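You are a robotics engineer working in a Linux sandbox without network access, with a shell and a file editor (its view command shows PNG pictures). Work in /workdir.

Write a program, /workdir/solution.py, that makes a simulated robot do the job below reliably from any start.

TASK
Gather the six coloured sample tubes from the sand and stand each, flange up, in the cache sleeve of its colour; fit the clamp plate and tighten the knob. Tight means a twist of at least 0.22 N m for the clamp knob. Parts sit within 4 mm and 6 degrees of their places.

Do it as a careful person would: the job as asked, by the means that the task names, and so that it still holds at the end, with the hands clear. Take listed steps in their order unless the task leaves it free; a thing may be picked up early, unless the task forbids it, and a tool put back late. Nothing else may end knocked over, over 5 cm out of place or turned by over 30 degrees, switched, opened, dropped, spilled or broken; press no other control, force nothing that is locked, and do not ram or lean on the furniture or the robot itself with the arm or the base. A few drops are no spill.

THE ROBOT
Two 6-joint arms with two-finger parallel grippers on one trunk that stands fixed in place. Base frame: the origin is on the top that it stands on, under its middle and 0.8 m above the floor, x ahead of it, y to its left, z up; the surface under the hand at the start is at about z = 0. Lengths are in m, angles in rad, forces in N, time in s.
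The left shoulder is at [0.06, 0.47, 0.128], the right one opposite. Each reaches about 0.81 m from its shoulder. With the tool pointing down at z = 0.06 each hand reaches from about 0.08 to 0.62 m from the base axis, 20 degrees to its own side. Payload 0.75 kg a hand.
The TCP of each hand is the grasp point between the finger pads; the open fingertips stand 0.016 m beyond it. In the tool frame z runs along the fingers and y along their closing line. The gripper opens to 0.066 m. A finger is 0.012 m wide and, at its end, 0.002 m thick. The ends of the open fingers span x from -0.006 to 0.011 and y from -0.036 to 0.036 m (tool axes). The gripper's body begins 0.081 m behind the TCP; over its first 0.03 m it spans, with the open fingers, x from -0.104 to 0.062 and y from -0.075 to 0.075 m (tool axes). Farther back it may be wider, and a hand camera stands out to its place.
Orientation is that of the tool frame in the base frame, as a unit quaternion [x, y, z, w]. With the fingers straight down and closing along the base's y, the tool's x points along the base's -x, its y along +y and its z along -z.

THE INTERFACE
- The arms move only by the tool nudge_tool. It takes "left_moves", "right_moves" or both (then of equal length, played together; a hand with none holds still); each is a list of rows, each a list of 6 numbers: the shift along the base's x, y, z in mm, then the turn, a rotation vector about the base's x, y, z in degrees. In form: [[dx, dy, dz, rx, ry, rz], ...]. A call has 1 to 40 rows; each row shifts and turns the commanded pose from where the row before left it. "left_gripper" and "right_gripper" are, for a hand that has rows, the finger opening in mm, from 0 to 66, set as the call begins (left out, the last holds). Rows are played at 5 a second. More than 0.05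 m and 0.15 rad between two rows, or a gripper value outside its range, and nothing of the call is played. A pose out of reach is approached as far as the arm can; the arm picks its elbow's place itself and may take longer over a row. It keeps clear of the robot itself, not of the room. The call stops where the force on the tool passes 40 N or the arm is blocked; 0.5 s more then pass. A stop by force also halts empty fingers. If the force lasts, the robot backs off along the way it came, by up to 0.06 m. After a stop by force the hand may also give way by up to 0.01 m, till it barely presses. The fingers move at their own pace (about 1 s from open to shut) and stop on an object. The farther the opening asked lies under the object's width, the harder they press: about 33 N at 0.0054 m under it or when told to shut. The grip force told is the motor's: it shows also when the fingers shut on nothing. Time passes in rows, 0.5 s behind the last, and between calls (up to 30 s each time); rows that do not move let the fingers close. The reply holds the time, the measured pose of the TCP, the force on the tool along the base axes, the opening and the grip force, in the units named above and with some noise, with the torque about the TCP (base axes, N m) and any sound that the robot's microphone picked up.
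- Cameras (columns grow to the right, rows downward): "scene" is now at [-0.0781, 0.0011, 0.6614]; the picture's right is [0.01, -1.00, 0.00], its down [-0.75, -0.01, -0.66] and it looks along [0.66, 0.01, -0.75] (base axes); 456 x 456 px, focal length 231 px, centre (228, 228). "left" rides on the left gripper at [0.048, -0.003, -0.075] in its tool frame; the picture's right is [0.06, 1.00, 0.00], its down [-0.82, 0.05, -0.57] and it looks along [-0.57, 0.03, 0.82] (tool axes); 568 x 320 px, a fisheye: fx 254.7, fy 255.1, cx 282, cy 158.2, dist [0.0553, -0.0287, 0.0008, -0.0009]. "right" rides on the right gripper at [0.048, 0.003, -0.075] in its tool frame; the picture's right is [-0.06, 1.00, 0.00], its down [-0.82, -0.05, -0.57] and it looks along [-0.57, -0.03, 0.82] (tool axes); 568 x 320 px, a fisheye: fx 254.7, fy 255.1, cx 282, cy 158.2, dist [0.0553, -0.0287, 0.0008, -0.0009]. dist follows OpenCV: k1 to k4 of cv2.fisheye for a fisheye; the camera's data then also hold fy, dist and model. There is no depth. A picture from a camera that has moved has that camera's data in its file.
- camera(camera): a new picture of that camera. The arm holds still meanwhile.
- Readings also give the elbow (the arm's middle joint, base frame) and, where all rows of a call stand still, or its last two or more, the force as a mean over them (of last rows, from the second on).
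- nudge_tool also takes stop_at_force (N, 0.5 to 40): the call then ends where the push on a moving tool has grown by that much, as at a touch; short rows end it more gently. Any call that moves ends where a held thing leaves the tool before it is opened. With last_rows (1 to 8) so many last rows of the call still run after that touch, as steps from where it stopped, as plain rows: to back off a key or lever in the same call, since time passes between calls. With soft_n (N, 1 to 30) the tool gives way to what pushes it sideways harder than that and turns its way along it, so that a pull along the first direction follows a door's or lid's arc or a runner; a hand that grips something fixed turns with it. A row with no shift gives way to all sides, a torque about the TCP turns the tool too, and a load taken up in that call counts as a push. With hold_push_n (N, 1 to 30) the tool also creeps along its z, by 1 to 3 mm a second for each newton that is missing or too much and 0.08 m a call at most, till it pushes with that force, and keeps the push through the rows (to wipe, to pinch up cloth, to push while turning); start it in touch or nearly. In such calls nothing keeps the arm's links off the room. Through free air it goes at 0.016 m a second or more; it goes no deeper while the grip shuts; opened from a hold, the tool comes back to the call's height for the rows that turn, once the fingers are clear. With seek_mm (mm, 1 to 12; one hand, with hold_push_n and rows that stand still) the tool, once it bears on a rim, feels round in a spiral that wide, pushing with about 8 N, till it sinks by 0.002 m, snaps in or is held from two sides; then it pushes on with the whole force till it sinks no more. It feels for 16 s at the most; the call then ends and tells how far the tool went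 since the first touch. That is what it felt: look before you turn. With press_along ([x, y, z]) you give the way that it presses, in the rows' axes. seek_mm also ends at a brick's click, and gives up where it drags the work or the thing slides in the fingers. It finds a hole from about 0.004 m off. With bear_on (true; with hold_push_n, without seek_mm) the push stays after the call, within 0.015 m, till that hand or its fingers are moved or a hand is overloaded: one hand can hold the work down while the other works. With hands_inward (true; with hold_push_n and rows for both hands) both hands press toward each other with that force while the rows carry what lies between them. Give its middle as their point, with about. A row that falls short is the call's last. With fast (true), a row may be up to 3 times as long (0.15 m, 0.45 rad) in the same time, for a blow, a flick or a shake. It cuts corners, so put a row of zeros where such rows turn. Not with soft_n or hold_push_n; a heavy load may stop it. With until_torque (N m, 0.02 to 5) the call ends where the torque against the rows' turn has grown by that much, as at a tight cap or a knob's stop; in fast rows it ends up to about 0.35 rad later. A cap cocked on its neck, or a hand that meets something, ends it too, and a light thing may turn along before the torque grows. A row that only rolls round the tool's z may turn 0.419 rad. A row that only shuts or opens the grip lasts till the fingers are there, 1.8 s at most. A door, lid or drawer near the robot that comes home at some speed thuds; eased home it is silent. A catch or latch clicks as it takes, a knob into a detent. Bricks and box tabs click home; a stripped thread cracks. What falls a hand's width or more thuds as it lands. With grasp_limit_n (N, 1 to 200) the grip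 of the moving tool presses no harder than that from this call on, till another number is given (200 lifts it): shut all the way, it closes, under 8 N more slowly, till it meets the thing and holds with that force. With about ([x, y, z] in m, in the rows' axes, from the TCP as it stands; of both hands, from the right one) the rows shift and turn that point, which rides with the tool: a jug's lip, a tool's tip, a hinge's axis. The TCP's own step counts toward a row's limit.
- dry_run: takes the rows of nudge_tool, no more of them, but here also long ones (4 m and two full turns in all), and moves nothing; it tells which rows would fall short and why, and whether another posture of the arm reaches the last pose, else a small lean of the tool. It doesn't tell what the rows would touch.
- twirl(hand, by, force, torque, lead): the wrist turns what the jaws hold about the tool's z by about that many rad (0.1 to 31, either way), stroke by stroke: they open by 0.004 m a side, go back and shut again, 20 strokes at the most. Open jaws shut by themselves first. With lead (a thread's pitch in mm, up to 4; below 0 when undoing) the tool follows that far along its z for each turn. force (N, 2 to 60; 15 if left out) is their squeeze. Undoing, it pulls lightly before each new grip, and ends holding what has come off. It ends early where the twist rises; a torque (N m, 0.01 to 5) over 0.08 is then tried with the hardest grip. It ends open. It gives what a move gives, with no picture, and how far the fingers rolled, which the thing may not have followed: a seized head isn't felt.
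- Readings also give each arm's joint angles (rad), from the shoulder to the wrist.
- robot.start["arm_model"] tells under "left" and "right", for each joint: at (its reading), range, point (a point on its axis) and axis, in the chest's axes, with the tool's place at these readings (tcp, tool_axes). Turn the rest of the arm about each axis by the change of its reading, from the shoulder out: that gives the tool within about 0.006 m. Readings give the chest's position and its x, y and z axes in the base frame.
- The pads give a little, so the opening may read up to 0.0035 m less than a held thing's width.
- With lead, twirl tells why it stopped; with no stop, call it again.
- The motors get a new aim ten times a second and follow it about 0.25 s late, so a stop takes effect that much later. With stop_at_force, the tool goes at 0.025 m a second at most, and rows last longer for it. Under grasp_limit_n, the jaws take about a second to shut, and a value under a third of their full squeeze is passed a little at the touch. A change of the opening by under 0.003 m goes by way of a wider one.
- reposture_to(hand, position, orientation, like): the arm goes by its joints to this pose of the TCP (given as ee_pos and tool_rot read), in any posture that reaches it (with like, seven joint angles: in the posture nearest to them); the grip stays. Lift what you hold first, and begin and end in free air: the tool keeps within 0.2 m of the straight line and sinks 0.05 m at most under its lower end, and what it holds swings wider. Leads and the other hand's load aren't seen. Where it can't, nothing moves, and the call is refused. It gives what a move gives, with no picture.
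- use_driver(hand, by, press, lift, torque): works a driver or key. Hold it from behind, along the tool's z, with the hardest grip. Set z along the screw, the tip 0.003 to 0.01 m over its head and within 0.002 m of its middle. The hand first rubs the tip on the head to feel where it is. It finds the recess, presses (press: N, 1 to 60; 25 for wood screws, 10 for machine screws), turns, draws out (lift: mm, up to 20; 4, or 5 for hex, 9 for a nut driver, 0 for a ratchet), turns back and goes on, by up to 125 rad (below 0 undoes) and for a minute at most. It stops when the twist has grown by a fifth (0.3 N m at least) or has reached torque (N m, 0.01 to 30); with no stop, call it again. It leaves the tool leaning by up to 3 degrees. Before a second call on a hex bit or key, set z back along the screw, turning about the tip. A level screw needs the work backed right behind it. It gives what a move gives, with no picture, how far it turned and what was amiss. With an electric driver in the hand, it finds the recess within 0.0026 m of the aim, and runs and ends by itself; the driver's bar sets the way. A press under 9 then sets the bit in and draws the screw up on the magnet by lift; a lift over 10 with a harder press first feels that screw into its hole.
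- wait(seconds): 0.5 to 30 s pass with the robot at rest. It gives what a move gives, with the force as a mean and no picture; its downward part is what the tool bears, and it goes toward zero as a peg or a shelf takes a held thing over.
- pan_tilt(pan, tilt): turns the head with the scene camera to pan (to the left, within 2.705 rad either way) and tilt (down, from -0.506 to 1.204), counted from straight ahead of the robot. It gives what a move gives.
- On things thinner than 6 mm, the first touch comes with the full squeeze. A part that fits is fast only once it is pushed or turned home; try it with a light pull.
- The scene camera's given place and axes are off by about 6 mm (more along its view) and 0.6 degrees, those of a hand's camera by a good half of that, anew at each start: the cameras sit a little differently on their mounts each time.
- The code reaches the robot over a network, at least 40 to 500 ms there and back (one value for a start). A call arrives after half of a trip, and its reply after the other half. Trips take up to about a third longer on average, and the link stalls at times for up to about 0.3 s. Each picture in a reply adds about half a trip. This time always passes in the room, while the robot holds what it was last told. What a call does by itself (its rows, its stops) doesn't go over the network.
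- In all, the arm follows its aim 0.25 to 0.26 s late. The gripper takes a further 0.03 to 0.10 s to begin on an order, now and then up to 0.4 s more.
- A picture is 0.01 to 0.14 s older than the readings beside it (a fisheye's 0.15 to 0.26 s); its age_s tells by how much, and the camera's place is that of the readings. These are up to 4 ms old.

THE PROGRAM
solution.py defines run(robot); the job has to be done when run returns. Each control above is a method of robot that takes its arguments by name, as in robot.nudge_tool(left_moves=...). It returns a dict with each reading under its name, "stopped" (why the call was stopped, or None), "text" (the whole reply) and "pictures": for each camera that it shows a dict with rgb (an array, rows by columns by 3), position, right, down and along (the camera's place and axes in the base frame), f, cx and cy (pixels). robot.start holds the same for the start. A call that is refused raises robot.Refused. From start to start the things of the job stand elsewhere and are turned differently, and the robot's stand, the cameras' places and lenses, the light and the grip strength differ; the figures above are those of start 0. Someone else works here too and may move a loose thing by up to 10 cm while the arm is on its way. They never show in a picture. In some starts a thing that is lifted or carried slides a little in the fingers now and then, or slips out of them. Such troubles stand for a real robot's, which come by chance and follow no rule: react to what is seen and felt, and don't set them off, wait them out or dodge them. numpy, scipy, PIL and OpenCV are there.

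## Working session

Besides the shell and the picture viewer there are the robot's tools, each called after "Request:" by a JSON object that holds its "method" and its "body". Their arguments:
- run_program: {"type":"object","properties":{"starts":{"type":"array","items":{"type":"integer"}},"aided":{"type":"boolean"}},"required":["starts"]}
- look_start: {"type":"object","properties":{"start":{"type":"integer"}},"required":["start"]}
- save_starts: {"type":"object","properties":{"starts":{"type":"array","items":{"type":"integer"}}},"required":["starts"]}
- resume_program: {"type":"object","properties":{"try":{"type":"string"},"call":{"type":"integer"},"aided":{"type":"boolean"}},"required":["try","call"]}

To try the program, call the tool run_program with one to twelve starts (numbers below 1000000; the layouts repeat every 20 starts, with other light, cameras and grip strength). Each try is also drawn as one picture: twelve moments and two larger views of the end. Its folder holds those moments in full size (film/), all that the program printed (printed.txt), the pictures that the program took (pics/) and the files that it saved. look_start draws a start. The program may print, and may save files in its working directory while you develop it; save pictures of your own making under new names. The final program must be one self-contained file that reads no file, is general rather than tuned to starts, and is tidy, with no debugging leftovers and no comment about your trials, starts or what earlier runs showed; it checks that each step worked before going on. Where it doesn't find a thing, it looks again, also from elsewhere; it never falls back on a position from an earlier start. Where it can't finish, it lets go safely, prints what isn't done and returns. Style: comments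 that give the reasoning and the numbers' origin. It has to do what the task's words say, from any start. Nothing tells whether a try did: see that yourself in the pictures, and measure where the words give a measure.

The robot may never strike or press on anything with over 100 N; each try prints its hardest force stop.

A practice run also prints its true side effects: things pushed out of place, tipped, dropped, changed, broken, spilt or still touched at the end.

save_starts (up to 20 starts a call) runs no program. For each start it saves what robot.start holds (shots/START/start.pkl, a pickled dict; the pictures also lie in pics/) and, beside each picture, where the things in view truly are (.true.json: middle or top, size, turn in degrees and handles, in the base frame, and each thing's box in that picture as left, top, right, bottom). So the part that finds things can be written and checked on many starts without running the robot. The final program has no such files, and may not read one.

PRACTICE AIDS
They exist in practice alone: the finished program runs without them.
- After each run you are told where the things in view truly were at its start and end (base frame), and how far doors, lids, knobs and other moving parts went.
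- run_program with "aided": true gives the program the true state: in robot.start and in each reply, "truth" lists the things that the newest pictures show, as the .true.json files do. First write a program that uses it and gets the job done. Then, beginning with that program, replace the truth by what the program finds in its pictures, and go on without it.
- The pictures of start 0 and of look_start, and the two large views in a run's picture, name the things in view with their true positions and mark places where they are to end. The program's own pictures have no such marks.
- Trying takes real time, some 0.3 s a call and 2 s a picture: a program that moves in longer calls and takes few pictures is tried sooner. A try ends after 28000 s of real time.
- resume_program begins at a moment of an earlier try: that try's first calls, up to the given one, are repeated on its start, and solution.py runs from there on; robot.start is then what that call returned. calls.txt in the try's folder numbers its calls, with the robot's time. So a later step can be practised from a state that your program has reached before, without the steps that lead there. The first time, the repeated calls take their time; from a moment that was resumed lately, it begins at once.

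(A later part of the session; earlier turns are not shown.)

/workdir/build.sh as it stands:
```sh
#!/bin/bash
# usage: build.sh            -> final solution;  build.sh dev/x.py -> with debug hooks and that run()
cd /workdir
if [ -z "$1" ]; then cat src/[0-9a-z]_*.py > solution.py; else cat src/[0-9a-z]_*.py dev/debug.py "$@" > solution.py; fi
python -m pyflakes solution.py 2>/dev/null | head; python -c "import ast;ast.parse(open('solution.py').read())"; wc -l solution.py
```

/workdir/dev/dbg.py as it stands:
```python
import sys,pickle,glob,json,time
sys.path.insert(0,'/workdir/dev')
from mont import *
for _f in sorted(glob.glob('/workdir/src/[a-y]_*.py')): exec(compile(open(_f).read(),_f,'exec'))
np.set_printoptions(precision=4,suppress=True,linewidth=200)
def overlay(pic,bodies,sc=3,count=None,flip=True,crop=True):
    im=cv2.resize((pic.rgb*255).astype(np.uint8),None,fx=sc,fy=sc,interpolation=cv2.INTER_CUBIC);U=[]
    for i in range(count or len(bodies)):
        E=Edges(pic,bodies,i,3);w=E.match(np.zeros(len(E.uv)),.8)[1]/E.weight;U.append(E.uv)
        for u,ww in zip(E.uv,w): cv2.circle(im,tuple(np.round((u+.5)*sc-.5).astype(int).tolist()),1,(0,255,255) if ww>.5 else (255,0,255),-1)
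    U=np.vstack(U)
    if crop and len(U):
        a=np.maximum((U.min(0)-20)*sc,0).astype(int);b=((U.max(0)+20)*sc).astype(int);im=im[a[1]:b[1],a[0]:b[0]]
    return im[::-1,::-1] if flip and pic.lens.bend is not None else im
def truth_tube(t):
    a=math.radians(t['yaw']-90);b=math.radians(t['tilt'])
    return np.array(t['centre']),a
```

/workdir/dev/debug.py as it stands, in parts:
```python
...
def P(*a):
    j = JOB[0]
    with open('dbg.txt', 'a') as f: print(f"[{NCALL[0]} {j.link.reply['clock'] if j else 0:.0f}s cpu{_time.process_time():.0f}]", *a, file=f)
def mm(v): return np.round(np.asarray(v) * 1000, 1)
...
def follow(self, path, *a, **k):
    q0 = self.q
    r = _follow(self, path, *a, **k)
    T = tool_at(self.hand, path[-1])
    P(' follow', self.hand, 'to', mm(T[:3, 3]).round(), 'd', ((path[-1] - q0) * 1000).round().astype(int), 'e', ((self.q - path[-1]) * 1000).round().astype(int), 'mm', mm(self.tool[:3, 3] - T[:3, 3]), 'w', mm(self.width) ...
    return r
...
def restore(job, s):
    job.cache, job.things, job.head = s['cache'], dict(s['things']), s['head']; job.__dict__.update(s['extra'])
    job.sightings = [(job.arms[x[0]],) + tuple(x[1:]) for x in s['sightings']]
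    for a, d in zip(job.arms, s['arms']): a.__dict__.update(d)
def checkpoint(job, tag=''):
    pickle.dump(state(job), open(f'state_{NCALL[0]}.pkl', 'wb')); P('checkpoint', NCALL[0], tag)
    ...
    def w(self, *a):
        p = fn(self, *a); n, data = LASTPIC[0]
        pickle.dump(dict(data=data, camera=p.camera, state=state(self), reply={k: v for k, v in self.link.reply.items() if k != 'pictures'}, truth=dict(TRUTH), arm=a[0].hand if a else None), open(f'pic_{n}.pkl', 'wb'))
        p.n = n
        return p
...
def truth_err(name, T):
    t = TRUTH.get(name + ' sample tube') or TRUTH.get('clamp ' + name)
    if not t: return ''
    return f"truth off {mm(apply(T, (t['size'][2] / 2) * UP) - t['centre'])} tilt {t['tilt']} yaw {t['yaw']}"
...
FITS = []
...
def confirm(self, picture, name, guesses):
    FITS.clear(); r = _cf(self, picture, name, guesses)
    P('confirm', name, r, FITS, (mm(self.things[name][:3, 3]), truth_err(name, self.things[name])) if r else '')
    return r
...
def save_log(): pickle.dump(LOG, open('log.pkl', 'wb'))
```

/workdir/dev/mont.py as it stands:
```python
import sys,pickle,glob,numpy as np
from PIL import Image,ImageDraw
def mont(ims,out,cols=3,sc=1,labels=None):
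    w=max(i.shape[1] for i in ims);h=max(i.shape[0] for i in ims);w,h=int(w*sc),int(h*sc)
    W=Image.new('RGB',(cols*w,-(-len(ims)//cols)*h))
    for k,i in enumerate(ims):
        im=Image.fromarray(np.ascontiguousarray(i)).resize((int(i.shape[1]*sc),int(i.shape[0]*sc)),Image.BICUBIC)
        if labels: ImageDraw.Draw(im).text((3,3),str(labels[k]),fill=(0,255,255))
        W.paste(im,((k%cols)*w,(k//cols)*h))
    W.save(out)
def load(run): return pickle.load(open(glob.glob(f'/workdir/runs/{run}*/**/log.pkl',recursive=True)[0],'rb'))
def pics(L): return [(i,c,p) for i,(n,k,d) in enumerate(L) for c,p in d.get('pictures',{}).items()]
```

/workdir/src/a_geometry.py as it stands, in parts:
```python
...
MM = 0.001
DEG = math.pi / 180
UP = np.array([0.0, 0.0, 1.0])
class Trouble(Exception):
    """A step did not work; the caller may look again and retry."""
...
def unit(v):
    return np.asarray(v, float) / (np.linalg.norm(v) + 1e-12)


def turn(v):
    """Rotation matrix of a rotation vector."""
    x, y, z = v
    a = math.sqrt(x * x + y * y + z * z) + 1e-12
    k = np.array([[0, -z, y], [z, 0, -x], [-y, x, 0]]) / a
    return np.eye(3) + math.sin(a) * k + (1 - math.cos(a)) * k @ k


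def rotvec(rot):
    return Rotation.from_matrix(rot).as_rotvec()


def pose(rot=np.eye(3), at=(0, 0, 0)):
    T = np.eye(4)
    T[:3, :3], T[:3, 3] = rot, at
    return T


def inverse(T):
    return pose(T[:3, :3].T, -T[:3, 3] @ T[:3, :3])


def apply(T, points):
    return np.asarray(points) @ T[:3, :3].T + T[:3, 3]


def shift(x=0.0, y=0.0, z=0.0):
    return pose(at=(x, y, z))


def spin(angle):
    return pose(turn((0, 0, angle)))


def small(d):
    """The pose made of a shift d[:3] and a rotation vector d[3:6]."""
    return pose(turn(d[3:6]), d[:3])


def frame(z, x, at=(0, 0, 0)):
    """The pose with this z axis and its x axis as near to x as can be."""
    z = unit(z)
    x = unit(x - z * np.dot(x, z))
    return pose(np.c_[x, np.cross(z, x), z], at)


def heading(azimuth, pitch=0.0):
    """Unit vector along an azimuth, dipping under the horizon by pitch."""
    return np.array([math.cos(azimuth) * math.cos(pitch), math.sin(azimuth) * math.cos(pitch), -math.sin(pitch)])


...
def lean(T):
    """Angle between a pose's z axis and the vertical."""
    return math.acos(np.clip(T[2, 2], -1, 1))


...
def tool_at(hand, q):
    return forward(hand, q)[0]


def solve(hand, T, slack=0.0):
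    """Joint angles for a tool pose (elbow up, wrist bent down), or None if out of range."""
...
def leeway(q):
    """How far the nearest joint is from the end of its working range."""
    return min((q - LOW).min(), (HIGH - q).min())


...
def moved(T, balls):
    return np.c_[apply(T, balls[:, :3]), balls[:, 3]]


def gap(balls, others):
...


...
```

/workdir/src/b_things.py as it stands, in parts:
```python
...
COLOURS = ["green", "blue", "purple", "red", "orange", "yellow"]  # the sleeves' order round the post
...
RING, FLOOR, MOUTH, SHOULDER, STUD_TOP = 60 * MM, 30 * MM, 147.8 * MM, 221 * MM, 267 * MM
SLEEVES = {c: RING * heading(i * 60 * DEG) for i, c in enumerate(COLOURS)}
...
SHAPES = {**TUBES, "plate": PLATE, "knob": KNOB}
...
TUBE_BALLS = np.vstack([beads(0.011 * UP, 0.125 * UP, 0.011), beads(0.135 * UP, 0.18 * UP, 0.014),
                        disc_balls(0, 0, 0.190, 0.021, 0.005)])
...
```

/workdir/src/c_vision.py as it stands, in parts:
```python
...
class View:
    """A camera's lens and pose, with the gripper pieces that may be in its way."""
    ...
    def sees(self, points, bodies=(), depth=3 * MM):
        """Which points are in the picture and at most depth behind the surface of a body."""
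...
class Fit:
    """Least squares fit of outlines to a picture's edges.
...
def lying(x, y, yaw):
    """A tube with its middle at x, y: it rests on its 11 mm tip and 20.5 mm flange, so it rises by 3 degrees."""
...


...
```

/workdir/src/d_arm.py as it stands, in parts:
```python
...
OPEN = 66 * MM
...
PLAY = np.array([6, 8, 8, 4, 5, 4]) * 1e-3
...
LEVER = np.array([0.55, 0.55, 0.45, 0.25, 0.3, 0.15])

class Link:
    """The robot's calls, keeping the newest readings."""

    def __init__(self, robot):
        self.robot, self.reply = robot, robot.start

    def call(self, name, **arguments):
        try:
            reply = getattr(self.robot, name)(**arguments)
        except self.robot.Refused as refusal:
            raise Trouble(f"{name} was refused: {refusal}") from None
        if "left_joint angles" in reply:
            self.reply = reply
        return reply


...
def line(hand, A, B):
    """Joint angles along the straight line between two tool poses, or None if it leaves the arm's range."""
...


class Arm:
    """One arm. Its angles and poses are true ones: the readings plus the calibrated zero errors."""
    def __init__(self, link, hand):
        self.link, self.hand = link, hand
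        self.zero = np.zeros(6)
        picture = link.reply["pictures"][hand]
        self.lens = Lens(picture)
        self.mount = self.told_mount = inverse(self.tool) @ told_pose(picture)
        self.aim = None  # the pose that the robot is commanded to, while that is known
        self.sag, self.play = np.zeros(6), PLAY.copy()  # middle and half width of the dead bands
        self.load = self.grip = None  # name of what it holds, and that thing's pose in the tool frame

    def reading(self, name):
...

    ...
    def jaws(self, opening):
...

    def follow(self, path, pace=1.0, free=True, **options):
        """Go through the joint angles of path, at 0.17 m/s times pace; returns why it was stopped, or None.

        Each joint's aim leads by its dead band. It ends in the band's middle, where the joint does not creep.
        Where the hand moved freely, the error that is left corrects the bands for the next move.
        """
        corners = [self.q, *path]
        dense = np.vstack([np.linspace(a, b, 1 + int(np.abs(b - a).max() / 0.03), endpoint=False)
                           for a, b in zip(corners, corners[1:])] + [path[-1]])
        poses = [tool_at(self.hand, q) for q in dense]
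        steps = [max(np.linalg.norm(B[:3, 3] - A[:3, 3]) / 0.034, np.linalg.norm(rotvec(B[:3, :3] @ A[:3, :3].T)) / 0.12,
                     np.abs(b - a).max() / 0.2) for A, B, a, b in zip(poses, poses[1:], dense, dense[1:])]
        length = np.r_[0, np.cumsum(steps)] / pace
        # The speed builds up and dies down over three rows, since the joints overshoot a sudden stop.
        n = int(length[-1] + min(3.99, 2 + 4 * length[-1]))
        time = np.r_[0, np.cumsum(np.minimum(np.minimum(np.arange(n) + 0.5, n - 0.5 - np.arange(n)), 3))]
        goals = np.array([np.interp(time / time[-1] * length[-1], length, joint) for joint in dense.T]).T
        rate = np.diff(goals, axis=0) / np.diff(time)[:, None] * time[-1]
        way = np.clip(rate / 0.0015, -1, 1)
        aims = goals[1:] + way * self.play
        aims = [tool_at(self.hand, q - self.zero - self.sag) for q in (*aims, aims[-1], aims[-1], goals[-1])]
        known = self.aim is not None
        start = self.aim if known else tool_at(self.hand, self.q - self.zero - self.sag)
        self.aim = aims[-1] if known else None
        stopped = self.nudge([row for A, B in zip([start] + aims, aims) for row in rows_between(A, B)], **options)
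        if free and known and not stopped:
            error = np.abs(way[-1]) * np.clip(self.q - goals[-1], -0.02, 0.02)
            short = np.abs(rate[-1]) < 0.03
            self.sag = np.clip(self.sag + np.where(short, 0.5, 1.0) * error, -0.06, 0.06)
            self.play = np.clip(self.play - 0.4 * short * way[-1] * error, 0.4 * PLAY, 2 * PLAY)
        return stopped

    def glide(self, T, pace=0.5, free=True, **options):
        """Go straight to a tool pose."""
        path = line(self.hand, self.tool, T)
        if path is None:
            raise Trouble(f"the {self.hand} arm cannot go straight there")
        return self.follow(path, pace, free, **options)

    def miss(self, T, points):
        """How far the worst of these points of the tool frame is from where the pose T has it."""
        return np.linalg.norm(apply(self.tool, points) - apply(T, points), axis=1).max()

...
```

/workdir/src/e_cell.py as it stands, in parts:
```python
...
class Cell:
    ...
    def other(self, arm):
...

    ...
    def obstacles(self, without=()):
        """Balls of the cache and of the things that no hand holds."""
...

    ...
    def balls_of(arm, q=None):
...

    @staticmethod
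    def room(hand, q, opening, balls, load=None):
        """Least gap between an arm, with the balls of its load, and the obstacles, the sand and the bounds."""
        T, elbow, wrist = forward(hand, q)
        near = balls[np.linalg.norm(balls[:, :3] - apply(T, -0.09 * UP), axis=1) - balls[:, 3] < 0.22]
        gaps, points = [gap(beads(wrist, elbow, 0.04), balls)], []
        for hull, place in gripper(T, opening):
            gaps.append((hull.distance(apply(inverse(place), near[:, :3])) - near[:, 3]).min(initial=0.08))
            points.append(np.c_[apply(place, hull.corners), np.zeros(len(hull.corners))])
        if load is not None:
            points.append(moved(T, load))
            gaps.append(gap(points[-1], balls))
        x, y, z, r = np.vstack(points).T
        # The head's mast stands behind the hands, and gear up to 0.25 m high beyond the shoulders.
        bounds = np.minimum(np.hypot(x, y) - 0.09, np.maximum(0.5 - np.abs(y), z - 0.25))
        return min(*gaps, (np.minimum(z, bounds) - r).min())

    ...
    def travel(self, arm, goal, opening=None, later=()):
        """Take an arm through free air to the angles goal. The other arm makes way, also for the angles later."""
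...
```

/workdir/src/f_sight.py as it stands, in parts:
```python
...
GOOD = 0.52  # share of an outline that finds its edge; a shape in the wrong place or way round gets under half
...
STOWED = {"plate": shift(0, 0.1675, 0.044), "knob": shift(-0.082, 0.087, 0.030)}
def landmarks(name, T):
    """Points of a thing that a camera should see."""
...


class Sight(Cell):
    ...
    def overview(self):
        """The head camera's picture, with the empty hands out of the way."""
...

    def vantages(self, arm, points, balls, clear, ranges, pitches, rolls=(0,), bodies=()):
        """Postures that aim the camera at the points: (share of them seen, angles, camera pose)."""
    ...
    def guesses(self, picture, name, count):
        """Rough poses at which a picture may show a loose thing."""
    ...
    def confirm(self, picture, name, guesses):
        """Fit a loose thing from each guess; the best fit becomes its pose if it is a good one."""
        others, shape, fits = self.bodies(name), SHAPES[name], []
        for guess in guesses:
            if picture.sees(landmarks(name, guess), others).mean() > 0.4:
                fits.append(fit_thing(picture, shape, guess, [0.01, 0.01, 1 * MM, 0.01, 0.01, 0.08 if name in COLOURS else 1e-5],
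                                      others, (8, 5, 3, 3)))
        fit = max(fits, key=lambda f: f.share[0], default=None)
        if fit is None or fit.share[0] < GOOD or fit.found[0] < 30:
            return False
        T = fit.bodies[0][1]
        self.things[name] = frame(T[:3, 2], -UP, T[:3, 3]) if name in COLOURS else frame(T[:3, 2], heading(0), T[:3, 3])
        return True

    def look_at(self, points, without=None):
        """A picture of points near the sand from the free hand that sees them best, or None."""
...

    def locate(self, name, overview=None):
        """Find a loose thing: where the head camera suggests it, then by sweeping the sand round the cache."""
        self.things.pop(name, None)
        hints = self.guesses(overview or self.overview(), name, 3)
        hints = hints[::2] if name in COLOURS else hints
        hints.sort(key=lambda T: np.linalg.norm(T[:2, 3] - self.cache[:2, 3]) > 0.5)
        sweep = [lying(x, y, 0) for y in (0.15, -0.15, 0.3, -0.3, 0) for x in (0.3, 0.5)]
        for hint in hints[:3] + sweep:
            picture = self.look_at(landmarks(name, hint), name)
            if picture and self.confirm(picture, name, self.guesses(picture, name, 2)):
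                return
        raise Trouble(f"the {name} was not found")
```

View /workdir/runs/008_start6/film.png

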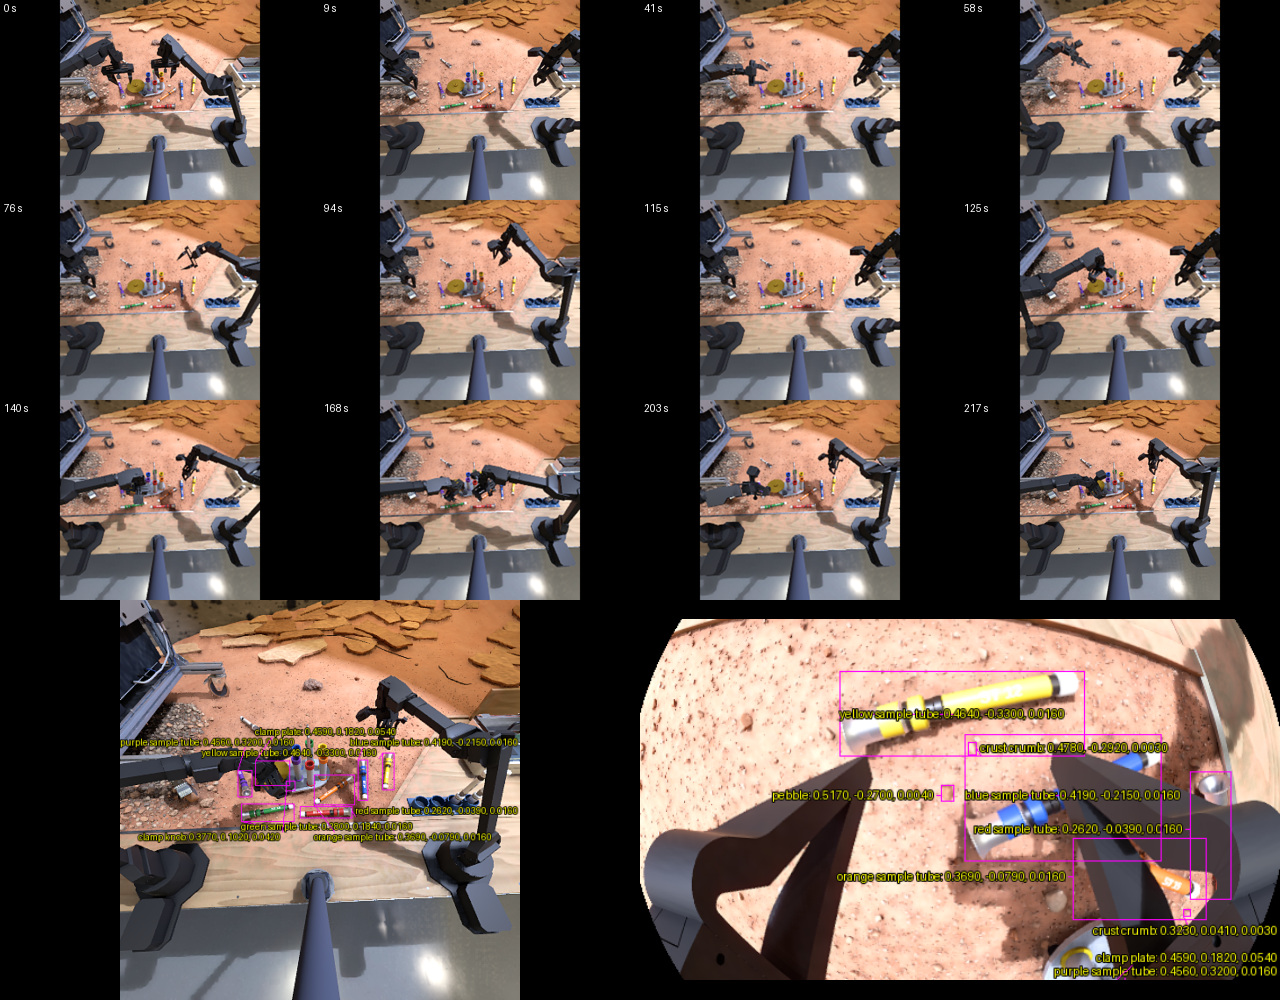

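```bash
cd /workdir; python - <<'E'
s=open('src/d_arm.py').read()
a=s.index('        if free and known and not stopped:');b=s.index('    def glide')
s=s[:a]+'''        if free and known and not stopped:
            error = np.clip(-self.correction(poses[-1], SPAN), -0.02, 0.02)
            self.sag = np.clip(self.sag + 0.7 * np.abs(way[-1]) * error, -0.06, 0.06)
        return stopped

'''+s[b:]
a=s.index('    def miss(')
s=s[:a]+'''    def miss(self, T, points=SPAN):
        """How far the worst of these points of the tool frame is from where the pose T has it."""
        return np.linalg.norm(apply(self.tool, points) - apply(T, points), axis=1).max()

    def correction(self, T, points):
        """Small joint steps that bring the points to their places; steps that hardly move them are left out."""
        now = apply(self.tool, points).ravel()
        J = np.array([apply(tool_at(self.hand, self.q + d), points).ravel() - now for d in 1e-6 * np.eye(6)]).T / 1e-6
        return np.linalg.solve(J.T @ J + 0.03 ** 2 * np.eye(6), J.T @ (apply(T, points).ravel() - now))

    def settle(self, T, within, points=SPAN, tries=5):
        """In free air: correct until these points of the tool frame are within so much of their places."""
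        for _ in range(tries):
            if self.miss(T, points) < within or self.follow([self.q + self.correction(T, points)], 0.5):
                break
        return self.miss(T, points)
'''
s=s.replace("self.sag, self.play = np.zeros(6), PLAY.copy()  # middle and half width of the dead bands","self.sag = np.zeros(6)  # where the joints rest, less their aims, with friction left out")
s=s.replace("way * self.play","way * PLAY")
s=s.replace("corrects the bands for the next move","corrects the sag for the next move")
s=s.replace('''

class Link:''','''# Points of the tool frame by which an error of the hand's pose is judged.
SPAN = 0.04 * np.array([[1, 0, 0], [-0.5, 0.87, 0], [-0.5, -0.87, 0]])


class Link:''')
open('src/d_arm.py','w').write(s)
s=open('src/e_cell.py').read()
s=s.replace("def room(hand, q, opening, balls, load=None):","def room(hand, q, opening, balls, load=None, sand=0.0):")
s=s.replace("(np.minimum(z, bounds) - r)","(np.minimum(z - sand, bounds) - r)")
open('src/e_cell.py','w').write(s)
s=open('dev/debug.py').read()
s=s.replace(", 'play', (self.play*1000).round().astype(int))",")")
open('dev/debug.py','w').write(s)
E
cat > src/g_hands.py <<'E'


# ---------------------------------------------------------------- taking, watching and letting go

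BACK, LIFT = 60 * MM, 60 * MM  # the straight stretches before and after a grasp
WIDTHS = {**{c: 27 * MM for c in COLOURS}, "plate": 30 * MM, "knob": 39 * MM}  # across the part that is gripped


def in_jaws(grip):
    """The pose of a round thing in the tool frame, its x axis toward the fingertips."""
    return frame(grip[:3, 2], UP, grip[:3, 3])


class Hands(Sight):
    def merit(self, arm, poses, opening, balls):
        """1 and a little more for tool poses with 12 mm of room and 0.15 rad of range to spare, 0 for none."""
        angles = [solve(arm.hand, T) for T in poses]
        if any(q is None for q in angles):
            return 0.0
        # Fingertips come within 5 mm of the sand by design, so the sand counts as lying deeper.
        room = min(self.room(arm.hand, q, opening, balls, sand=-10 * MM) for q in angles) / (12 * MM)
        spare = min(leeway(q) for q in angles) / 0.15
        return max(0.0, min(room, spare, 1) * (1 + 0.05 * min(room, 2) + 0.05 * min(spare, 3)))

    def grasp_merit(self, arm, name, T, balls):
        """Merit of a grasp at the tool pose T, and the opening to go there with."""
        poses = [T, T @ shift(z=-BACK), shift(z=LIFT) @ T]
        return max((share * self.merit(arm, poses, WIDTHS[name] + more, balls), WIDTHS[name] + more)
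                   for more, share in ((24 * MM, 1), (14 * MM, 0.8)))

    def holds(self, arm, name):
        # The pads give by up to 3.5 mm, and a tube that slides off its collar is 20 mm thick.
        return -0.011 < arm.width - WIDTHS[name] < 0.004

    def take(self, arm, name, hold):
        """Pick a thing up with the tool at the pose hold in its frame."""
        self.travel(arm, solve(arm.hand, self.things[name] @ hold @ shift(z=-BACK), 0.1), OPEN)
        if not self.confirm(self.picture(arm), name, [self.things[name]]):
            del self.things[name]
            raise Trouble(f"the {name} is no longer where it was")
        T = self.things[name] @ hold
        merit, opening = self.grasp_merit(arm, name, T, self.obstacles([name]))
        if not merit:
            raise Trouble(f"no room to grasp the {name}")
        arm.glide(T @ shift(z=-0.02), opening=opening)
        arm.settle(T @ shift(z=-0.02), 2 * MM, tries=2)
        if arm.glide(T, 0.25) or arm.settle(T, 2 * MM, tries=2) > 5 * MM:
            arm.glide(T @ shift(z=-BACK), free=False)
            raise Trouble(f"the hand was held up on its way to the {name}")
        arm.jaws(0)
        thing = self.things.pop(name)
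        if not self.holds(arm, name):
            arm.jaws(opening)
            arm.glide(T @ shift(z=-BACK), free=False)
            raise Trouble(f"the jaws missed the {name}")
        # Closing, the jaws bring the thing's axis into their middle plane.
        grip = inverse(arm.tool) @ thing
        grip[1, 2:] = 0
        arm.load, arm.grip = name, in_jaws(grip)
        arm.glide(shift(z=LIFT) @ T, 0.35)
        self.check_load(arm)

    def check_load(self, arm):
        if not self.holds(arm, arm.load):
            name, arm.load = arm.load, None
            raise Trouble(f"the {name} slipped out of the fingers")

    def station(self, arm, points, postures):
        """Bring the other hand's camera to watch points, clear of the postures that arm is going to take."""
        watcher, options = self.other(arm), []
        balls = np.vstack([self.obstacles()] + [self.balls_of(arm, q) + (0, 0, 0, 0.015) for q in (arm.q, *postures)])
        for seen, q, camera in self.vantages(watcher, points, balls, 0.025, (0.19, 0.24, 0.3), (25, 40, 55, 70), (0,)):
            way = points.mean(0) - camera[:3, 3]
            # A thing can slide only across the jaws' closing line, which shows best when looking along that line.
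            score = 3 * seen + 0.7 * abs(unit(way) @ arm.tool[:3, 1]) - 3 * np.linalg.norm(way)
            options.append((score - 0.2 * np.linalg.norm((q - watcher.q) * LEVER), q, camera))
        if not options:
            raise Trouble("no place to watch from")
        options = sorted(options, key=lambda o: -o[0])[:25]
        bodies = self.bodies(arm.load)
        best = max(options, key=lambda o: o[0] + 2 * View(watcher.lens, o[2], []).sees(points, bodies, 0.025).mean())
        self.travel(watcher, best[1], OPEN)

    def watch(self, arm):
        """Measure with the other hand's camera how the load sits in the jaws, against the cache in the same picture."""
        self.check_load(arm)
        picture = self.picture(self.other(arm))
        camera, tool, shape = picture.camera, arm.tool, SHAPES[arm.load]
        cache, *rest = self.bodies(arm.load)
        # The calibrated arms are good to 1.5 mm and 0.3 degrees; in the jaws' plane the load is freer.
        spread = np.r_[[1.5 * MM] * 3, [0.3 * DEG] * 3, 8 * MM, 1.5 * MM, 8 * MM, 0.7 * DEG, 6 * DEG, 0.7 * DEG]

        def fit_from(grip, reaches):
            return Fit(picture, lambda x: (camera @ small(x[:6]), [cache, (shape, tool @ small(x[6:]) @ grip), *rest]),
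                       spread, 2, reaches)

        fit = fit_from(arm.grip, (10, 6, 3, 3))
        if fit.share[1] < GOOD + 0.1:  # it may have slid along its axis or swung about the pads
            fit = max([fit] + [fit_from(pose(turn((0, swing * DEG, 0))) @ arm.grip @ shift(z=slide * MM), (10, 5, 3))
                               for swing in (-30, -18, -8, 0, 8, 18, 30) for slide in (-14, 0, 14)], key=lambda f: f.found[1])
        if fit.share[1] < GOOD - 0.05 or fit.found[1] < 30:
            raise Trouble(f"the {arm.load} is not seen in the fingers")
        arm.grip = in_jaws(inverse(tool) @ fit.bodies[1][1])

    def release(self, arm, T):
        """Let go of the load, which then rests at T, and draw the hand off by the roomiest way."""
        name, arm.load = arm.load, None
        self.things[name] = T
        tool, balls, options = arm.tool, self.obstacles(), []
        back = -tool[:3, 2]
        for opening, way in itertools.product((OPEN, arm.width + 0.028, arm.width + 0.02), (back, back * (1, 1, 0), UP)):
            path = line(arm.hand, tool, shift(*BACK * unit(way)) @ tool) if np.linalg.norm(way) > 0.3 else None
            if path:
                opening = min(opening, OPEN)
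                rooms = [min(self.room(arm.hand, q, opening, balls, sand=-0.01), 0.02) for q in path]
                options.append((min(rooms) + 0.5 * np.mean(rooms) + 0.5 * rooms[-1], opening, path))
        if not options:
            raise Trouble(f"the hand cannot draw off from the {name}")
        _, opening, path = max(options, key=lambda o: o[0])
        arm.jaws(opening)
        arm.follow(path, 0.4)
E
cat > src/h_tubes.py <<'E'


# ---------------------------------------------------------------- the tubes

# Tool poses in a tube's frame. The pads close on the upper collar, 160 mm from the tip, with their middle
# 5 mm beyond the TCP. The tool leans toward the flange, so that it points down once the tube is upright;
# at 40 degrees the fingers just clear the flange. The camera may be on either side.
TUBE_HOLDS = [frame(heading(0, tilt * DEG), side * heading(0, (tilt + 90) * DEG), 160 * MM * UP) @ shift(-2.5 * MM, 0, -5 * MM)
              for tilt in (0, 15, 30, 40) for side in (1, -1)]
HOVER = MOUTH + 25 * MM
YAWS = np.arange(-180, 180, 10) * DEG


class Tubes(Hands):
    def __init__(self, robot):
        super().__init__(robot)
        self.done = set()
        self.ways = {}
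        self.sand = None  # the sand is known to reach this far toward the robot

    def seat(self, colour, z=FLOOR, yaw=0.0):
        return self.cache @ shift(*SLEEVES[colour][:2], z) @ spin(yaw)

    def stroke(self, colour, yaw, hold):
        """Tool poses on the way down into a sleeve."""
        return [self.seat(colour, z, yaw) @ hold for z in (FLOOR, (FLOOR + HOVER) / 2, HOVER)]

    def list_ways(self):
        """All ways to stand each tube in, with their merit beside the bare cache and beside each other tube."""
        bare = self.obstacles(COLOURS)
        for colour in COLOURS:
            self.ways[colour] = []
            for arm, k, yaw in itertools.product(self.arms, range(len(TUBE_HOLDS)), YAWS):
                poses = self.stroke(colour, yaw, TUBE_HOLDS[k])
                merit = self.merit(arm, poses, 46 * MM, bare)
                if merit:
                    beside = {c: self.merit(arm, poses[:2], 46 * MM, moved(self.seat(c), TUBE_BALLS[-32:]))
                              for c in COLOURS if c != colour}
                    self.ways[colour].append((arm, k, yaw, merit, beside))

    def open_ways(self, colour, done):
        """Merit and yaw of the best way into a sleeve for each arm and hold, with the tubes done standing."""
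        best = {}
        for arm, k, yaw, merit, beside in self.ways[colour]:
            best[arm, k] = max(best.get((arm, k), (0, 0)), (min([merit] + [beside[c] for c in done]), yaw))
        return {key: way for key, way in best.items() if way[0]}

    def outlook(self, done):
        """Merit of the hardest step in the best order for the other tubes, found by taking them out in thought."""
        standing, worst = set(COLOURS), 1.0
        while standing > done:
            merit, last = max((max(self.open_ways(c, standing - {c}).values(), default=(0,))[0], c) for c in sorted(standing - done))
            standing, worst = standing - {last}, min(worst, merit)
        return worst

    def best_grasp(self, colour, T, ways, balls):
        """Merit, arm and hold of the best grasp on a tube lying at T among those that ways rates."""
        return max(((min(self.grasp_merit(arm, colour, T @ TUBE_HOLDS[k], balls)[0], way[0]) + 0.01 * way[0], arm, k)
                    for (arm, k), way in ways.items()), key=lambda o: o[0], default=(0, None, None))

    def next_tube(self, skip):
        """The tube that is easiest now and does not bar the way to another sleeve."""
        options = []
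        for colour in sorted(set(COLOURS) - self.done - skip):
            ways = self.open_ways(colour, self.done)
            merit, arm, k = self.best_grasp(colour, self.things[colour], ways, self.obstacles([colour]))
            # Laying a tube down to grasp it anew is worth as much as a cramped grasp.
            options.append((min(max(merit, 0.45), 1) + 3 * self.outlook(self.done | {colour}) + 0.01 * merit, colour))
        return max(options)[1]

    def lay_spot(self, colour, holds):
        """Where on the free sand to lay a tube so that it can be taken to its sleeve: (spot, arm, hold).

        holds lists the (merit, arm, tool pose in the tube's frame) with which it may be laid down.
        """
        balls, ways, options = self.obstacles([colour]), self.open_ways(colour, self.done), []
        ways = {key: way for key, way in ways.items() if way[0] > 0.7 * max(w[0] for w in ways.values())}
        for x, y, yaw in itertools.product(self.sand + np.arange(0.02, 0.2, 0.04), np.arange(-0.3, 0.31, 0.05), YAWS[::3]):
            spot = lying(x, y, yaw)
            tube = moved(spot, TUBE_BALLS)
            free = gap(tube, balls) if (tube[:, 0] - tube[:, 3]).min() > self.sand else 0
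            if free > 0.025:
                onward = self.best_grasp(colour, spot, ways, balls)[0]
                for merit, arm, hold in holds if onward > 0.3 else ():
                    merit = min(merit, onward, self.grasp_merit(arm, colour, spot @ hold, balls)[0])
                    options.append((merit + 3 * min(free, 0.06) * (merit > 0), spot, arm, hold))
        best = max(options, key=lambda o: o[0], default=(0,))
        if not best[0]:
            raise Trouble(f"no place to lay the {colour} tube down")
        return best[1:]

    def lay(self, arm, spot):
        T = spot @ inverse(arm.grip)
        self.travel(arm, solve(arm.hand, shift(z=LIFT) @ T, 0.1))
        self.check_load(arm)
        arm.glide(shift(z=0.015) @ T)
        arm.glide(shift(z=-1 * MM) @ T, 0.15, free=False)
        name = arm.load
        self.release(arm, spot)

    def place_tube(self, colour):
        """One attempt to bring a tube from the sand into its sleeve, or to where that can be done from."""
        balls, T = self.obstacles([colour]), self.things[colour]
        ways = self.open_ways(colour, self.done)
        merit, arm, k = self.best_grasp(colour, T, ways, balls)
        if merit < 0.45 * max((way[0] for way in ways.values()), default=1):
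            holds = [(self.grasp_merit(arm, colour, T @ hold, balls)[0], arm, hold) for arm in self.arms for hold in TUBE_HOLDS]
            spot, arm, hold = self.lay_spot(colour, [h for h in holds if h[0]])
            self.take(arm, colour, hold)
            self.lay(arm, spot)
            self.locate(colour, hint=spot)
            return
        self.take(arm, colour, TUBE_HOLDS[k])
        self.stand(arm, colour)

    def best_yaw(self, arm, colour):
        """The side from which to lower the tube as it now sits in the jaws."""
        balls = self.obstacles()
        merit, yaw = max((self.merit(arm, self.stroke(colour, yaw, inverse(arm.grip)), 46 * MM, balls), yaw)
                         for yaw in np.arange(-180, 180, 5) * DEG)
        if merit < 0.1:
            raise Trouble(f"the {colour} tube sits too badly in the jaws")
        return yaw

    def stand(self, arm, colour):
        yaw = self.best_yaw(arm, colour)

        def tool(z):
            return self.seat(colour, z, yaw) @ inverse(arm.grip)

        postures = [solve(arm.hand, T, 0.1) for T in self.stroke(colour, yaw, inverse(arm.grip))]
        self.travel(arm, postures[-1], later=postures)
        self.check_load(arm)
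        points = np.vstack([landmarks(colour, self.seat(colour, HOVER))[:7], apply(self.seat(colour, MOUTH), [(0, 0, 0), (0, 0, -0.03)])])
        self.station(arm, points, postures)
        self.watch(arm)
        ends = apply(arm.grip, [(0, 0, 0), (0.02, 0, 0.08), (0, 0.02, 0.08)])
        arm.glide(tool(MOUTH + 8 * MM), 0.3)
        arm.settle(tool(MOUTH + 8 * MM), 1.5 * MM, ends)
        arm.glide(tool(MOUTH - 25 * MM), 0.15, free=False)
        tip = apply(inverse(self.seat(colour, 0)) @ arm.tool @ arm.grip, (0, 0, 0))
        if tip[2] > MOUTH - 15 * MM:
            arm.glide(tool(HOVER), 0.3, free=False)
            raise Trouble(f"the {colour} tube caught on its sleeve")
        arm.glide(tool(FLOOR - 1 * MM), 0.3, free=False)
        self.release(arm, self.seat(colour))
        self.confirm(self.picture(self.other(arm)), colour, [self.seat(colour)])
        self.things[colour] = self.seat(colour)
        self.done.add(colour)
E
python - <<'E'
s=open('/workdir/src/f_sight.py').read()
a=s.index('    def locate(')
s=s[:a]+'''    def hints(self, name, known, overview):
        """Places to look for a thing at: where it was left, where the head camera suggests, then all over."""
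        yield from known
        hints = self.guesses(overview or self.overview(), name, 3)[::2 if name in COLOURS else 1]
        yield from sorted(hints, key=lambda T: np.linalg.norm(T[:2, 3] - self.cache[:2, 3]) > 0.5)[:3]
        yield from (lying(x, y, 0) for y in (0.15, -0.15, 0.3, -0.3, 0) for x in (0.3, 0.5))

    def locate(self, name, overview=None, hint=None):
        """Find a loose thing in a close picture."""
        self.things.pop(name, None)
        for T in self.hints(name, [] if hint is None else [hint], overview):
            picture = self.look_at(landmarks(name, T), name)
            if picture and self.confirm(picture, name, self.guesses(picture, name, 2)):
                return
        raise Trouble(f"the {name} was not found")
'''
s=s.replace('''        self.things[name] = frame(T[:3, 2], -UP, T[:3, 3]) if name in COLOURS else frame(T[:3, 2], heading(0), T[:3, 3])
''','''        self.things[name] = frame(T[:3, 2], -UP if lean(T) > 0.5 else heading(0), T[:3, 3])
''')
open('/workdir/src/f_sight.py','w').write(s)
E
cat > dev/fake.py <<'E'
exec(open('/workdir/dev/dbg.py').read())
class FR:
    Refused=ValueError
    def __init__(s,k): s.start=pickle.load(open(f'/workdir/shots/{k}/start.pkl','rb'))
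def world(k,cls):
    j=cls(FR(k));tr={t['name']:t for t in json.load(open(f'/workdir/shots/{k}/pics/000_scene.true.json'))['things']}
    p=tr['clamp plate']['centre'];j.cache=shift(p[0],p[1]-.1675)
    for n in STOWED: j.things[n]=j.cache@STOWED[n]
    for c in COLOURS:
        m,yaw=truth_tube(tr[c+' sample tube']);j.things[c]=lying(m[0],m[1],yaw)
    j.sand=min(landmarks(c,j.things[c])[:,0].min() for c in COLOURS)-.025
    return j
E
cat > dev/t2.py <<'E'
exec(open('fake.py').read())
print(len(TUBE_BALLS),TUBE_BALLS[-32][2])
for k in (0,1,2):
    j=world(k,Tubes);t0=time.time();j.list_ways();print('layout',k,{c:len(w) for c,w in j.ways.items()},time.time()-t0,j.outlook(set()))
    while len(j.done)<6:
        t0=time.time();c=j.next_tube(set());ways=j.open_ways(c,j.done);balls=j.obstacles([c])
        m,arm,kk=j.best_grasp(c,j.things[c],ways,balls)
        print(' ',c,round(m,2),arm.hand,kk,np.round(np.array(ways[arm,kk])*[1,57.3],2),{(a.hand[0],q):round(float(w[0]),2) for (a,q),w in ways.items()},round(time.time()-t0,1))
        if m<.45*max(w[0] for w in ways.values()):
            holds=[(j.grasp_merit(a,c,j.things[c]@h,balls)[0],a,h) for a in j.arms for h in TUBE_HOLDS]
            spot,a,h=j.lay_spot(c,[h for h in holds if h[0]]);j.things[c]=spot
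            print('    relay',a.hand,apply(spot,.0975*UP),spot[:3,2],round(time.time()-t0,1));continue
        j.done.add(c);j.things[c]=j.seat(c)
E
cd dev; python t2.py
```

```text
45 0.135
layout 0 {'green': 35, 'blue': 62, 'purple': 123, 'red': 170, 'orange': 119, 'yellow': 63} 9.47389841079712 1.0
  red 1.24 right 1 [ 1.25 20.  ] {('l', 0): 1.25, ('l', 1): 1.25, ('l', 2): 1.25, ('l', 3): 1.25, ('l', 4): 1.25, ('l', 5): 1.25, ('l', 6): 1.25, ('l', 7): 1.24, ('r', 0): 1.25, ('r', 1): 1.25, ('r', 2): 1.25, ('r', 3): 1.25, ('r', 4): 1.25, ('r', 5): 1.25, ('r', 6): 1.23, ('r', 7): 1.2} 0.4
  orange 1.23 right 2 [  1.25 100.01] {('r', 0): 1.25, ('r', 1): 1.25, ('r', 2): 1.25, ('r', 3): 1.25, ('r', 4): 1.23, ('r', 5): 1.23, ('r', 6): 1.22, ('r', 7): 1.22} 0.4
  green 1.19 left 3 [  1.2  -80.01] {('l', 0): 0.79, ('l', 1): 1.09, ('l', 2): 1.2, ('l', 3): 1.2, ('l', 4): 0.19, ('l', 5): 0.49, ('r', 0): 0.64, ('r', 1): 0.63, ('r', 3): 0.11} 0.3
  yellow 1.17 right 0 [  1.16 100.01] {('r', 0): 1.16, ('r', 1): 1.16, ('r', 2): 0.89, ('r', 3): 0.89, ('r', 4): 0.13, ('r', 5): 0.13} 0.2
  purple 1.02 left 7 [  1.22 -90.01] {('l', 0): 1.25, ('l', 1): 1.21, ('l', 2): 1.25, ('l', 3): 1.25, ('l', 4): 1.24, ('l', 5): 1.24, ('l', 6): 1.22, ('l', 7): 1.22} 0.2
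  blue 0.01 left 0 [   1.16 -100.01] {('l', 0): 1.16, ('l', 1): 1.16, ('l', 2): 0.88, ('l', 3): 0.88, ('l', 4): 0.13, ('l', 5): 0.27} 0.0
    relay right [0.2948 0.05   0.016 ] [ 0.     -0.9986  0.0523] 4.2
  blue 1.05 left 0 [   1.16 -100.01] {('l', 0): 1.16, ('l', 1): 1.16, ('l', 2): 0.88, ('l', 3): 0.88, ('l', 4): 0.13, ('l', 5): 0.27} 0.1
layout 1 {'green': 55, 'blue': 68, 'purple': 147, 'red': 169, 'orange': 149, 'yellow': 79} 11.462212562561035 1.0
  red 1.24 right 1 [ 1.25 30.  ] {('l', 0): 1.25, ('l', 1): 1.25, ('l', 2): 1.25, ('l', 3): 1.25, ('l', 4): 1.25, ('l', 5): 1.25, ('l', 6): 1.24, ('l', 7): 1.22, ('r', 0): 1.25, ('r', 1): 1.25, ('r', 2): 1.25, ('r', 3): 1.25, ('r', 4): 1.25, ('r', 5): 1.25, ('r', 6): 1.25, ('r', 7): 1.25} 0.4
  orange 1.23 right 2 [  1.25 100.01] {('r', 0): 1.23, ('r', 1): 1.25, ('r', 2): 1.25, ('r', 3): 1.25, ('r', 4): 1.24, ('r', 5): 1.24, ('r', 6): 1.23, ('r', 7): 1.23} 0.3
  green 1.19 left 3 [  1.2  -90.01] {('l', 0): 0.98, ('l', 1): 1.09, ('l', 2): 1.19, ('l', 3): 1.2, ('l', 4): 0.71, ('l', 5): 0.72, ('r', 0): 1.06, ('r', 1): 1.16, ('r', 2): 1.22, ('r', 3): 1.22, ('r', 4): 0.19, ('r', 5): 0.6, ('r', 7): 0.28} 0.2
  yellow 1.15 right 0 [  1.19 120.01] {('r', 0): 1.19, ('r', 1): 1.19, ('r', 2): 1.19, ('r', 3): 1.19, ('r', 4): 0.87, ('r', 5): 0.87, ('r', 6): 0.24, ('r', 7): 0.55} 0.1
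  purple 1.02 left 7 [   1.22 -100.01] {('l', 0): 1.23, ('l', 1): 1.13, ('l', 2): 1.25, ('l', 3): 1.25, ('l', 4): 1.24, ('l', 5): 1.24, ('l', 6): 1.22, ('l', 7): 1.22, ('r', 0): 0.07, ('r', 1): 0.06} 0.1
  blue 0.01 left 0 [   1.19 -110.01] {('l', 0): 1.19, ('l', 1): 1.19, ('l', 2): 1.19, ('l', 3): 1.17, ('l', 4): 0.48, ('l', 5): 0.44} 0.0
    relay right [ 0.2848 -0.15    0.016 ] [-0.4993  0.8648  0.0523] 4.3
  blue 1.17 left 3 [   1.17 -110.01] {('l', 0): 1.19, ('l', 1): 1.19, ('l', 2): 1.19, ('l', 3): 1.17, ('l', 4): 0.48, ('l', 5): 0.44} 0.1
layout 2 {'green': 33, 'blue': 60, 'purple': 114, 'red': 161, 'orange': 129, 'yellow': 64} 11.345772743225098 1.0
  red 1.24 right 1 [ 1.25 20.  ] {('l', 0): 1.25, ('l', 1): 1.25, ('l', 2): 1.25, ('l', 3): 1.25, ('l', 4): 1.23, ('l', 5): 1.24, ('l', 6): 1.18, ('l', 7): 1.18, ('r', 0): 1.25, ('r', 1): 1.25, ('r', 2): 1.25, ('r', 3): 1.25, ('r', 4): 1.25, ('r', 5): 1.25, ('r', 6): 1.25, ('r', 7): 1.25} 0.4
  orange 1.23 right 2 [  1.24 100.01] {('r', 0): 1.25, ('r', 1): 1.25, ('r', 2): 1.24, ('r', 3): 1.24, ('r', 4): 1.24, ('r', 5): 1.24, ('r', 6): 1.22, ('r', 7): 1.22} 0.2
  yellow 1.14 right 0 [  1.17 110.01] {('r', 0): 1.17, ('r', 1): 1.17, ('r', 2): 0.87, ('r', 3): 0.94, ('r', 4): 0.48, ('r', 5): 0.44} 0.2
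  green 1.14 left 3 [  1.13 -80.01] {('l', 0): 0.75, ('l', 1): 1.07, ('l', 2): 1.12, ('l', 3): 1.13} 0.1
  purple 1.02 left 7 [  1.2  -80.01] {('l', 0): 1.25, ('l', 1): 1.18, ('l', 2): 1.25, ('l', 3): 1.25, ('l', 4): 1.23, ('l', 5): 1.23, ('l', 6): 1.2, ('l', 7): 1.2, ('r', 0): 0.07, ('r', 1): 0.06} 0.1
  blue 0.01 left 0 [   1.15 -100.01] {('l', 0): 1.15, ('l', 1): 0.82, ('l', 2): 0.88, ('l', 3): 0.88, ('l', 4): 0.12, ('l', 5): 0.13} 0.0
    relay right [0.2948 0.05   0.016 ] [ 0.     -0.9986  0.0523] 3.8
  blue 1.05 left 0 [   1.15 -100.01] {('l', 0): 1.15, ('l', 1): 0.82, ('l', 2): 0.88, ('l', 3): 0.88, ('l', 4): 0.12, ('l', 5): 0.13} 0.0
```

```bash
cd /workdir; cat >> dev/debug.py <<'E'
import glob as _glob, traceback
def resumed(robot, cls, run, n, start):
    class R:
        def __getattr__(s, k): return getattr(robot, k)
    r = R(); r.start = pickle.load(open(f'/workdir/shots/{start}/start.pkl', 'rb'))
    j = JOB[0] = cls(r); d = _glob.glob(f'/workdir/runs/{run}_*')[0]
    if os.path.exists(f'{d}/state_{n}.pkl'): restore(j, pickle.load(open(f'{d}/state_{n}.pkl', 'rb')))
    else: restore(j, pickle.load(open(f'{d}/pic_{n}.pkl', 'rb'))['state'])
    NCALL[0] = n
    j.link.reply = robot.start
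    if 'left_joint angles' not in robot.start: j.link.reply = pickle.load(open(f'{d}/pic_{n}.pkl', 'rb'))['reply']
    return j
_watch = Hands.watch
def watch(self, arm, *a, **k):
    FITS.clear(); g0 = arm.grip; T0 = arm.tool @ g0
    try: return _watch(self, arm, *a, **k)
    finally:
        if arm.load:
            d = arm.grip @ inverse(g0); T = arm.tool @ arm.grip
            P('watch', arm.load, FITS[:1], len(FITS), 'grip change', mm(d[:3, 3]), np.degrees(rotvec(d[:3, :3])).round(1), 'origin in cache', mm((inverse(self.cache) @ T)[:3, 3]), 'lean', round(lean(T) / DEG, 1), truth_err(arm.load, T))
Hands.watch = watch
def _trace(cls, name):
    fn = getattr(cls, name)
    def w(self, *a, **k):
        P('>>', name, [getattr(x, 'hand', x) for x in a if isinstance(x, (str, Arm, float, int))])
        return fn(self, *a, **k)
    setattr(cls, name, w)
for _n in ('take', 'release', 'station'): _trace(Hands, _n)
for _n in ('stand', 'lay', 'place_tube'): _trace(Tubes, _n)
_jaws = Arm.jaws
def jaws(self, o):
    _jaws(self, o); P(' jaws', self.hand, mm(o), '->', mm(self.width), self.reading('grip_force'))
Arm.jaws = jaws
E
cat > dev/x2.py <<'E'
def run(robot):
    j = resumed(robot, Tubes, '008', 50, 6)
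    for a in j.arms: a.__dict__.pop('play', None)
    try:
        j.sand = min(landmarks(c, j.things[c])[:, 0].min() for c in COLOURS) - .025
        j.list_ways()
        for k in range(7):
            j.place_tube(j.next_tube(set())); checkpoint(j)
    finally: save_log()
E
./build.sh dev/x2.py; sed -n 48,53p runs/008*/calls.txt | cut -c1-150
```

```text
1461 solution.py
48 174.9 s camera
49 182.1 s nudge_tool
50 182.3 s camera
51 188.5 s nudge_tool
52 190.2 s nudge_tool
53 192.2 s nudge_tool
```

Request:
{"method": "resume_program", "body": {"try": "008_start6", "call": 50, "aided": true}}

```text
start 6: the program crashed; ended at 277 s after 28 calls; force stops 0; side effects: none; picture: runs/009_start6/film.png
truly, at the start (base frame, m): red sample tube middle [0.262, -0.039, 0.016], turned 0.0 degrees; yellow sample tube middle [0.464, -0.33, 0.016], turned 72.0 degrees; green sample tube middle [0.28, 0.184, 0.016], turned -168.0 degrees; blue sample tube middle [0.419, -0.215, 0.016], turned 84.0 degrees; orange sample tube middle [0.369, -0.079, 0.016], turned 36.0 degrees; purple sample tube middle [0.456, 0.32, 0.016], turned -66.0 degrees; clamp plate middle [0.459, 0.182, 0.054], turned -90.0 degrees; clamp knob middle [0.377, 0.102, 0.042], turned -90.0 degrees; crust crumb middle [0.307, -0.035, 0.004], turned -38.0 degrees; sample cache middle [0.45, 0.071, 0.134], turned -90.0 degrees; crust crumb middle [0.304, -0.079, 0.004], turned 0.0 degrees; crust crumb middle [0.309, 0.232, 0.004], turned 4.0 degrees; crust crumb middle [0.251, 0.197, 0.004], turned -1.0 degrees; crust crumb middle [0.338, 0.157, 0.004], turned -90.0 degrees; crust crumb middle [0.316, 0.143, 0.004], turned -83.0 degrees; crust crumb middle [0.353, 0.21,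 0.004], turned -29.0 degrees
truly, at the end (base frame, m): red sample tube middle [0.399, 0.016, 0.128], turned 103.0 degrees; yellow sample tube middle [0.464, -0.33, 0.016], turned 72.0 degrees; green sample tube middle [0.28, 0.184, 0.016], turned -168.0 degrees; blue sample tube middle [0.419, -0.215, 0.016], turned 84.0 degrees; orange sample tube middle [0.374, -0.115, 0.016], turned -171.0 degrees; purple sample tube middle [0.456, 0.32, 0.016], turned -66.0 degrees; clamp plate middle [0.459, 0.182, 0.054], turned -90.0 degrees; clamp knob middle [0.377, 0.102, 0.042], turned -90.0 degrees; pebble middle [0.421, -0.086, 0.003], turned -116.0 degrees; pebble middle [0.428, -0.078, 0.003], turned -115.0 degrees; crust crumb middle [0.471, -0.085, 0.004], turned 71.0 degrees; crust crumb middle [0.377, -0.16, 0.003], turned 70.0 degrees; crust crumb middle [0.361, -0.144, 0.003], turned -60.0 degrees; crust crumb middle [0.334, -0.152, 0.004], turned 28.0 degrees; pebble middle [0.515, -0.053, 0.005], turned -109.0 degrees; crust crumb middle [0.55, -0.142, 0.003], turned -61.0 degrees
truly, parts that move: near front castor brake turns from 0 (shut) to 22 (open) degrees: -0 at the start, -0 to -0 on the way, -0 at the end; near front castor fork turns from 0 (shut) to 360 (open) degrees: 0 at the start, 0 to 0 on the way, 0 at the end
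Traceback (most recent call last):
  File "solution.py", line 1460, in run
    j.place_tube(j.next_tube(set())); checkpoint(j)
    ~~~~~~~~~~~~^^^^^^^^^^^^^^^^^^^^
  File "solution.py", line 1445, in w
    return fn(self, *a, **k)
  File "solution.py", line 1310, in place_tube
    self.stand(arm, colour)
    ~~~~~~~~~~^^^^^^^^^^^^^
  File "solution.py", line 1445, in w
    return fn(self, *a, **k)
  File "solution.py", line 1328, in stand
    self.travel(arm, postures[-1], later=postures)
    ~~~~~~~~~~~^^^^^^^^^^^^^^^^^^^^^^^^^^^^^^^^^^^
  File "solution.py", line 891, in travel
    raise Trouble(f"the {arm.hand} arm did not get there: {stopped}")
<run_path>.Trouble: the right arm did not get there: stopped in row 11 (right hand): the held thing left the tool; the commanded pose is now the measured one
```

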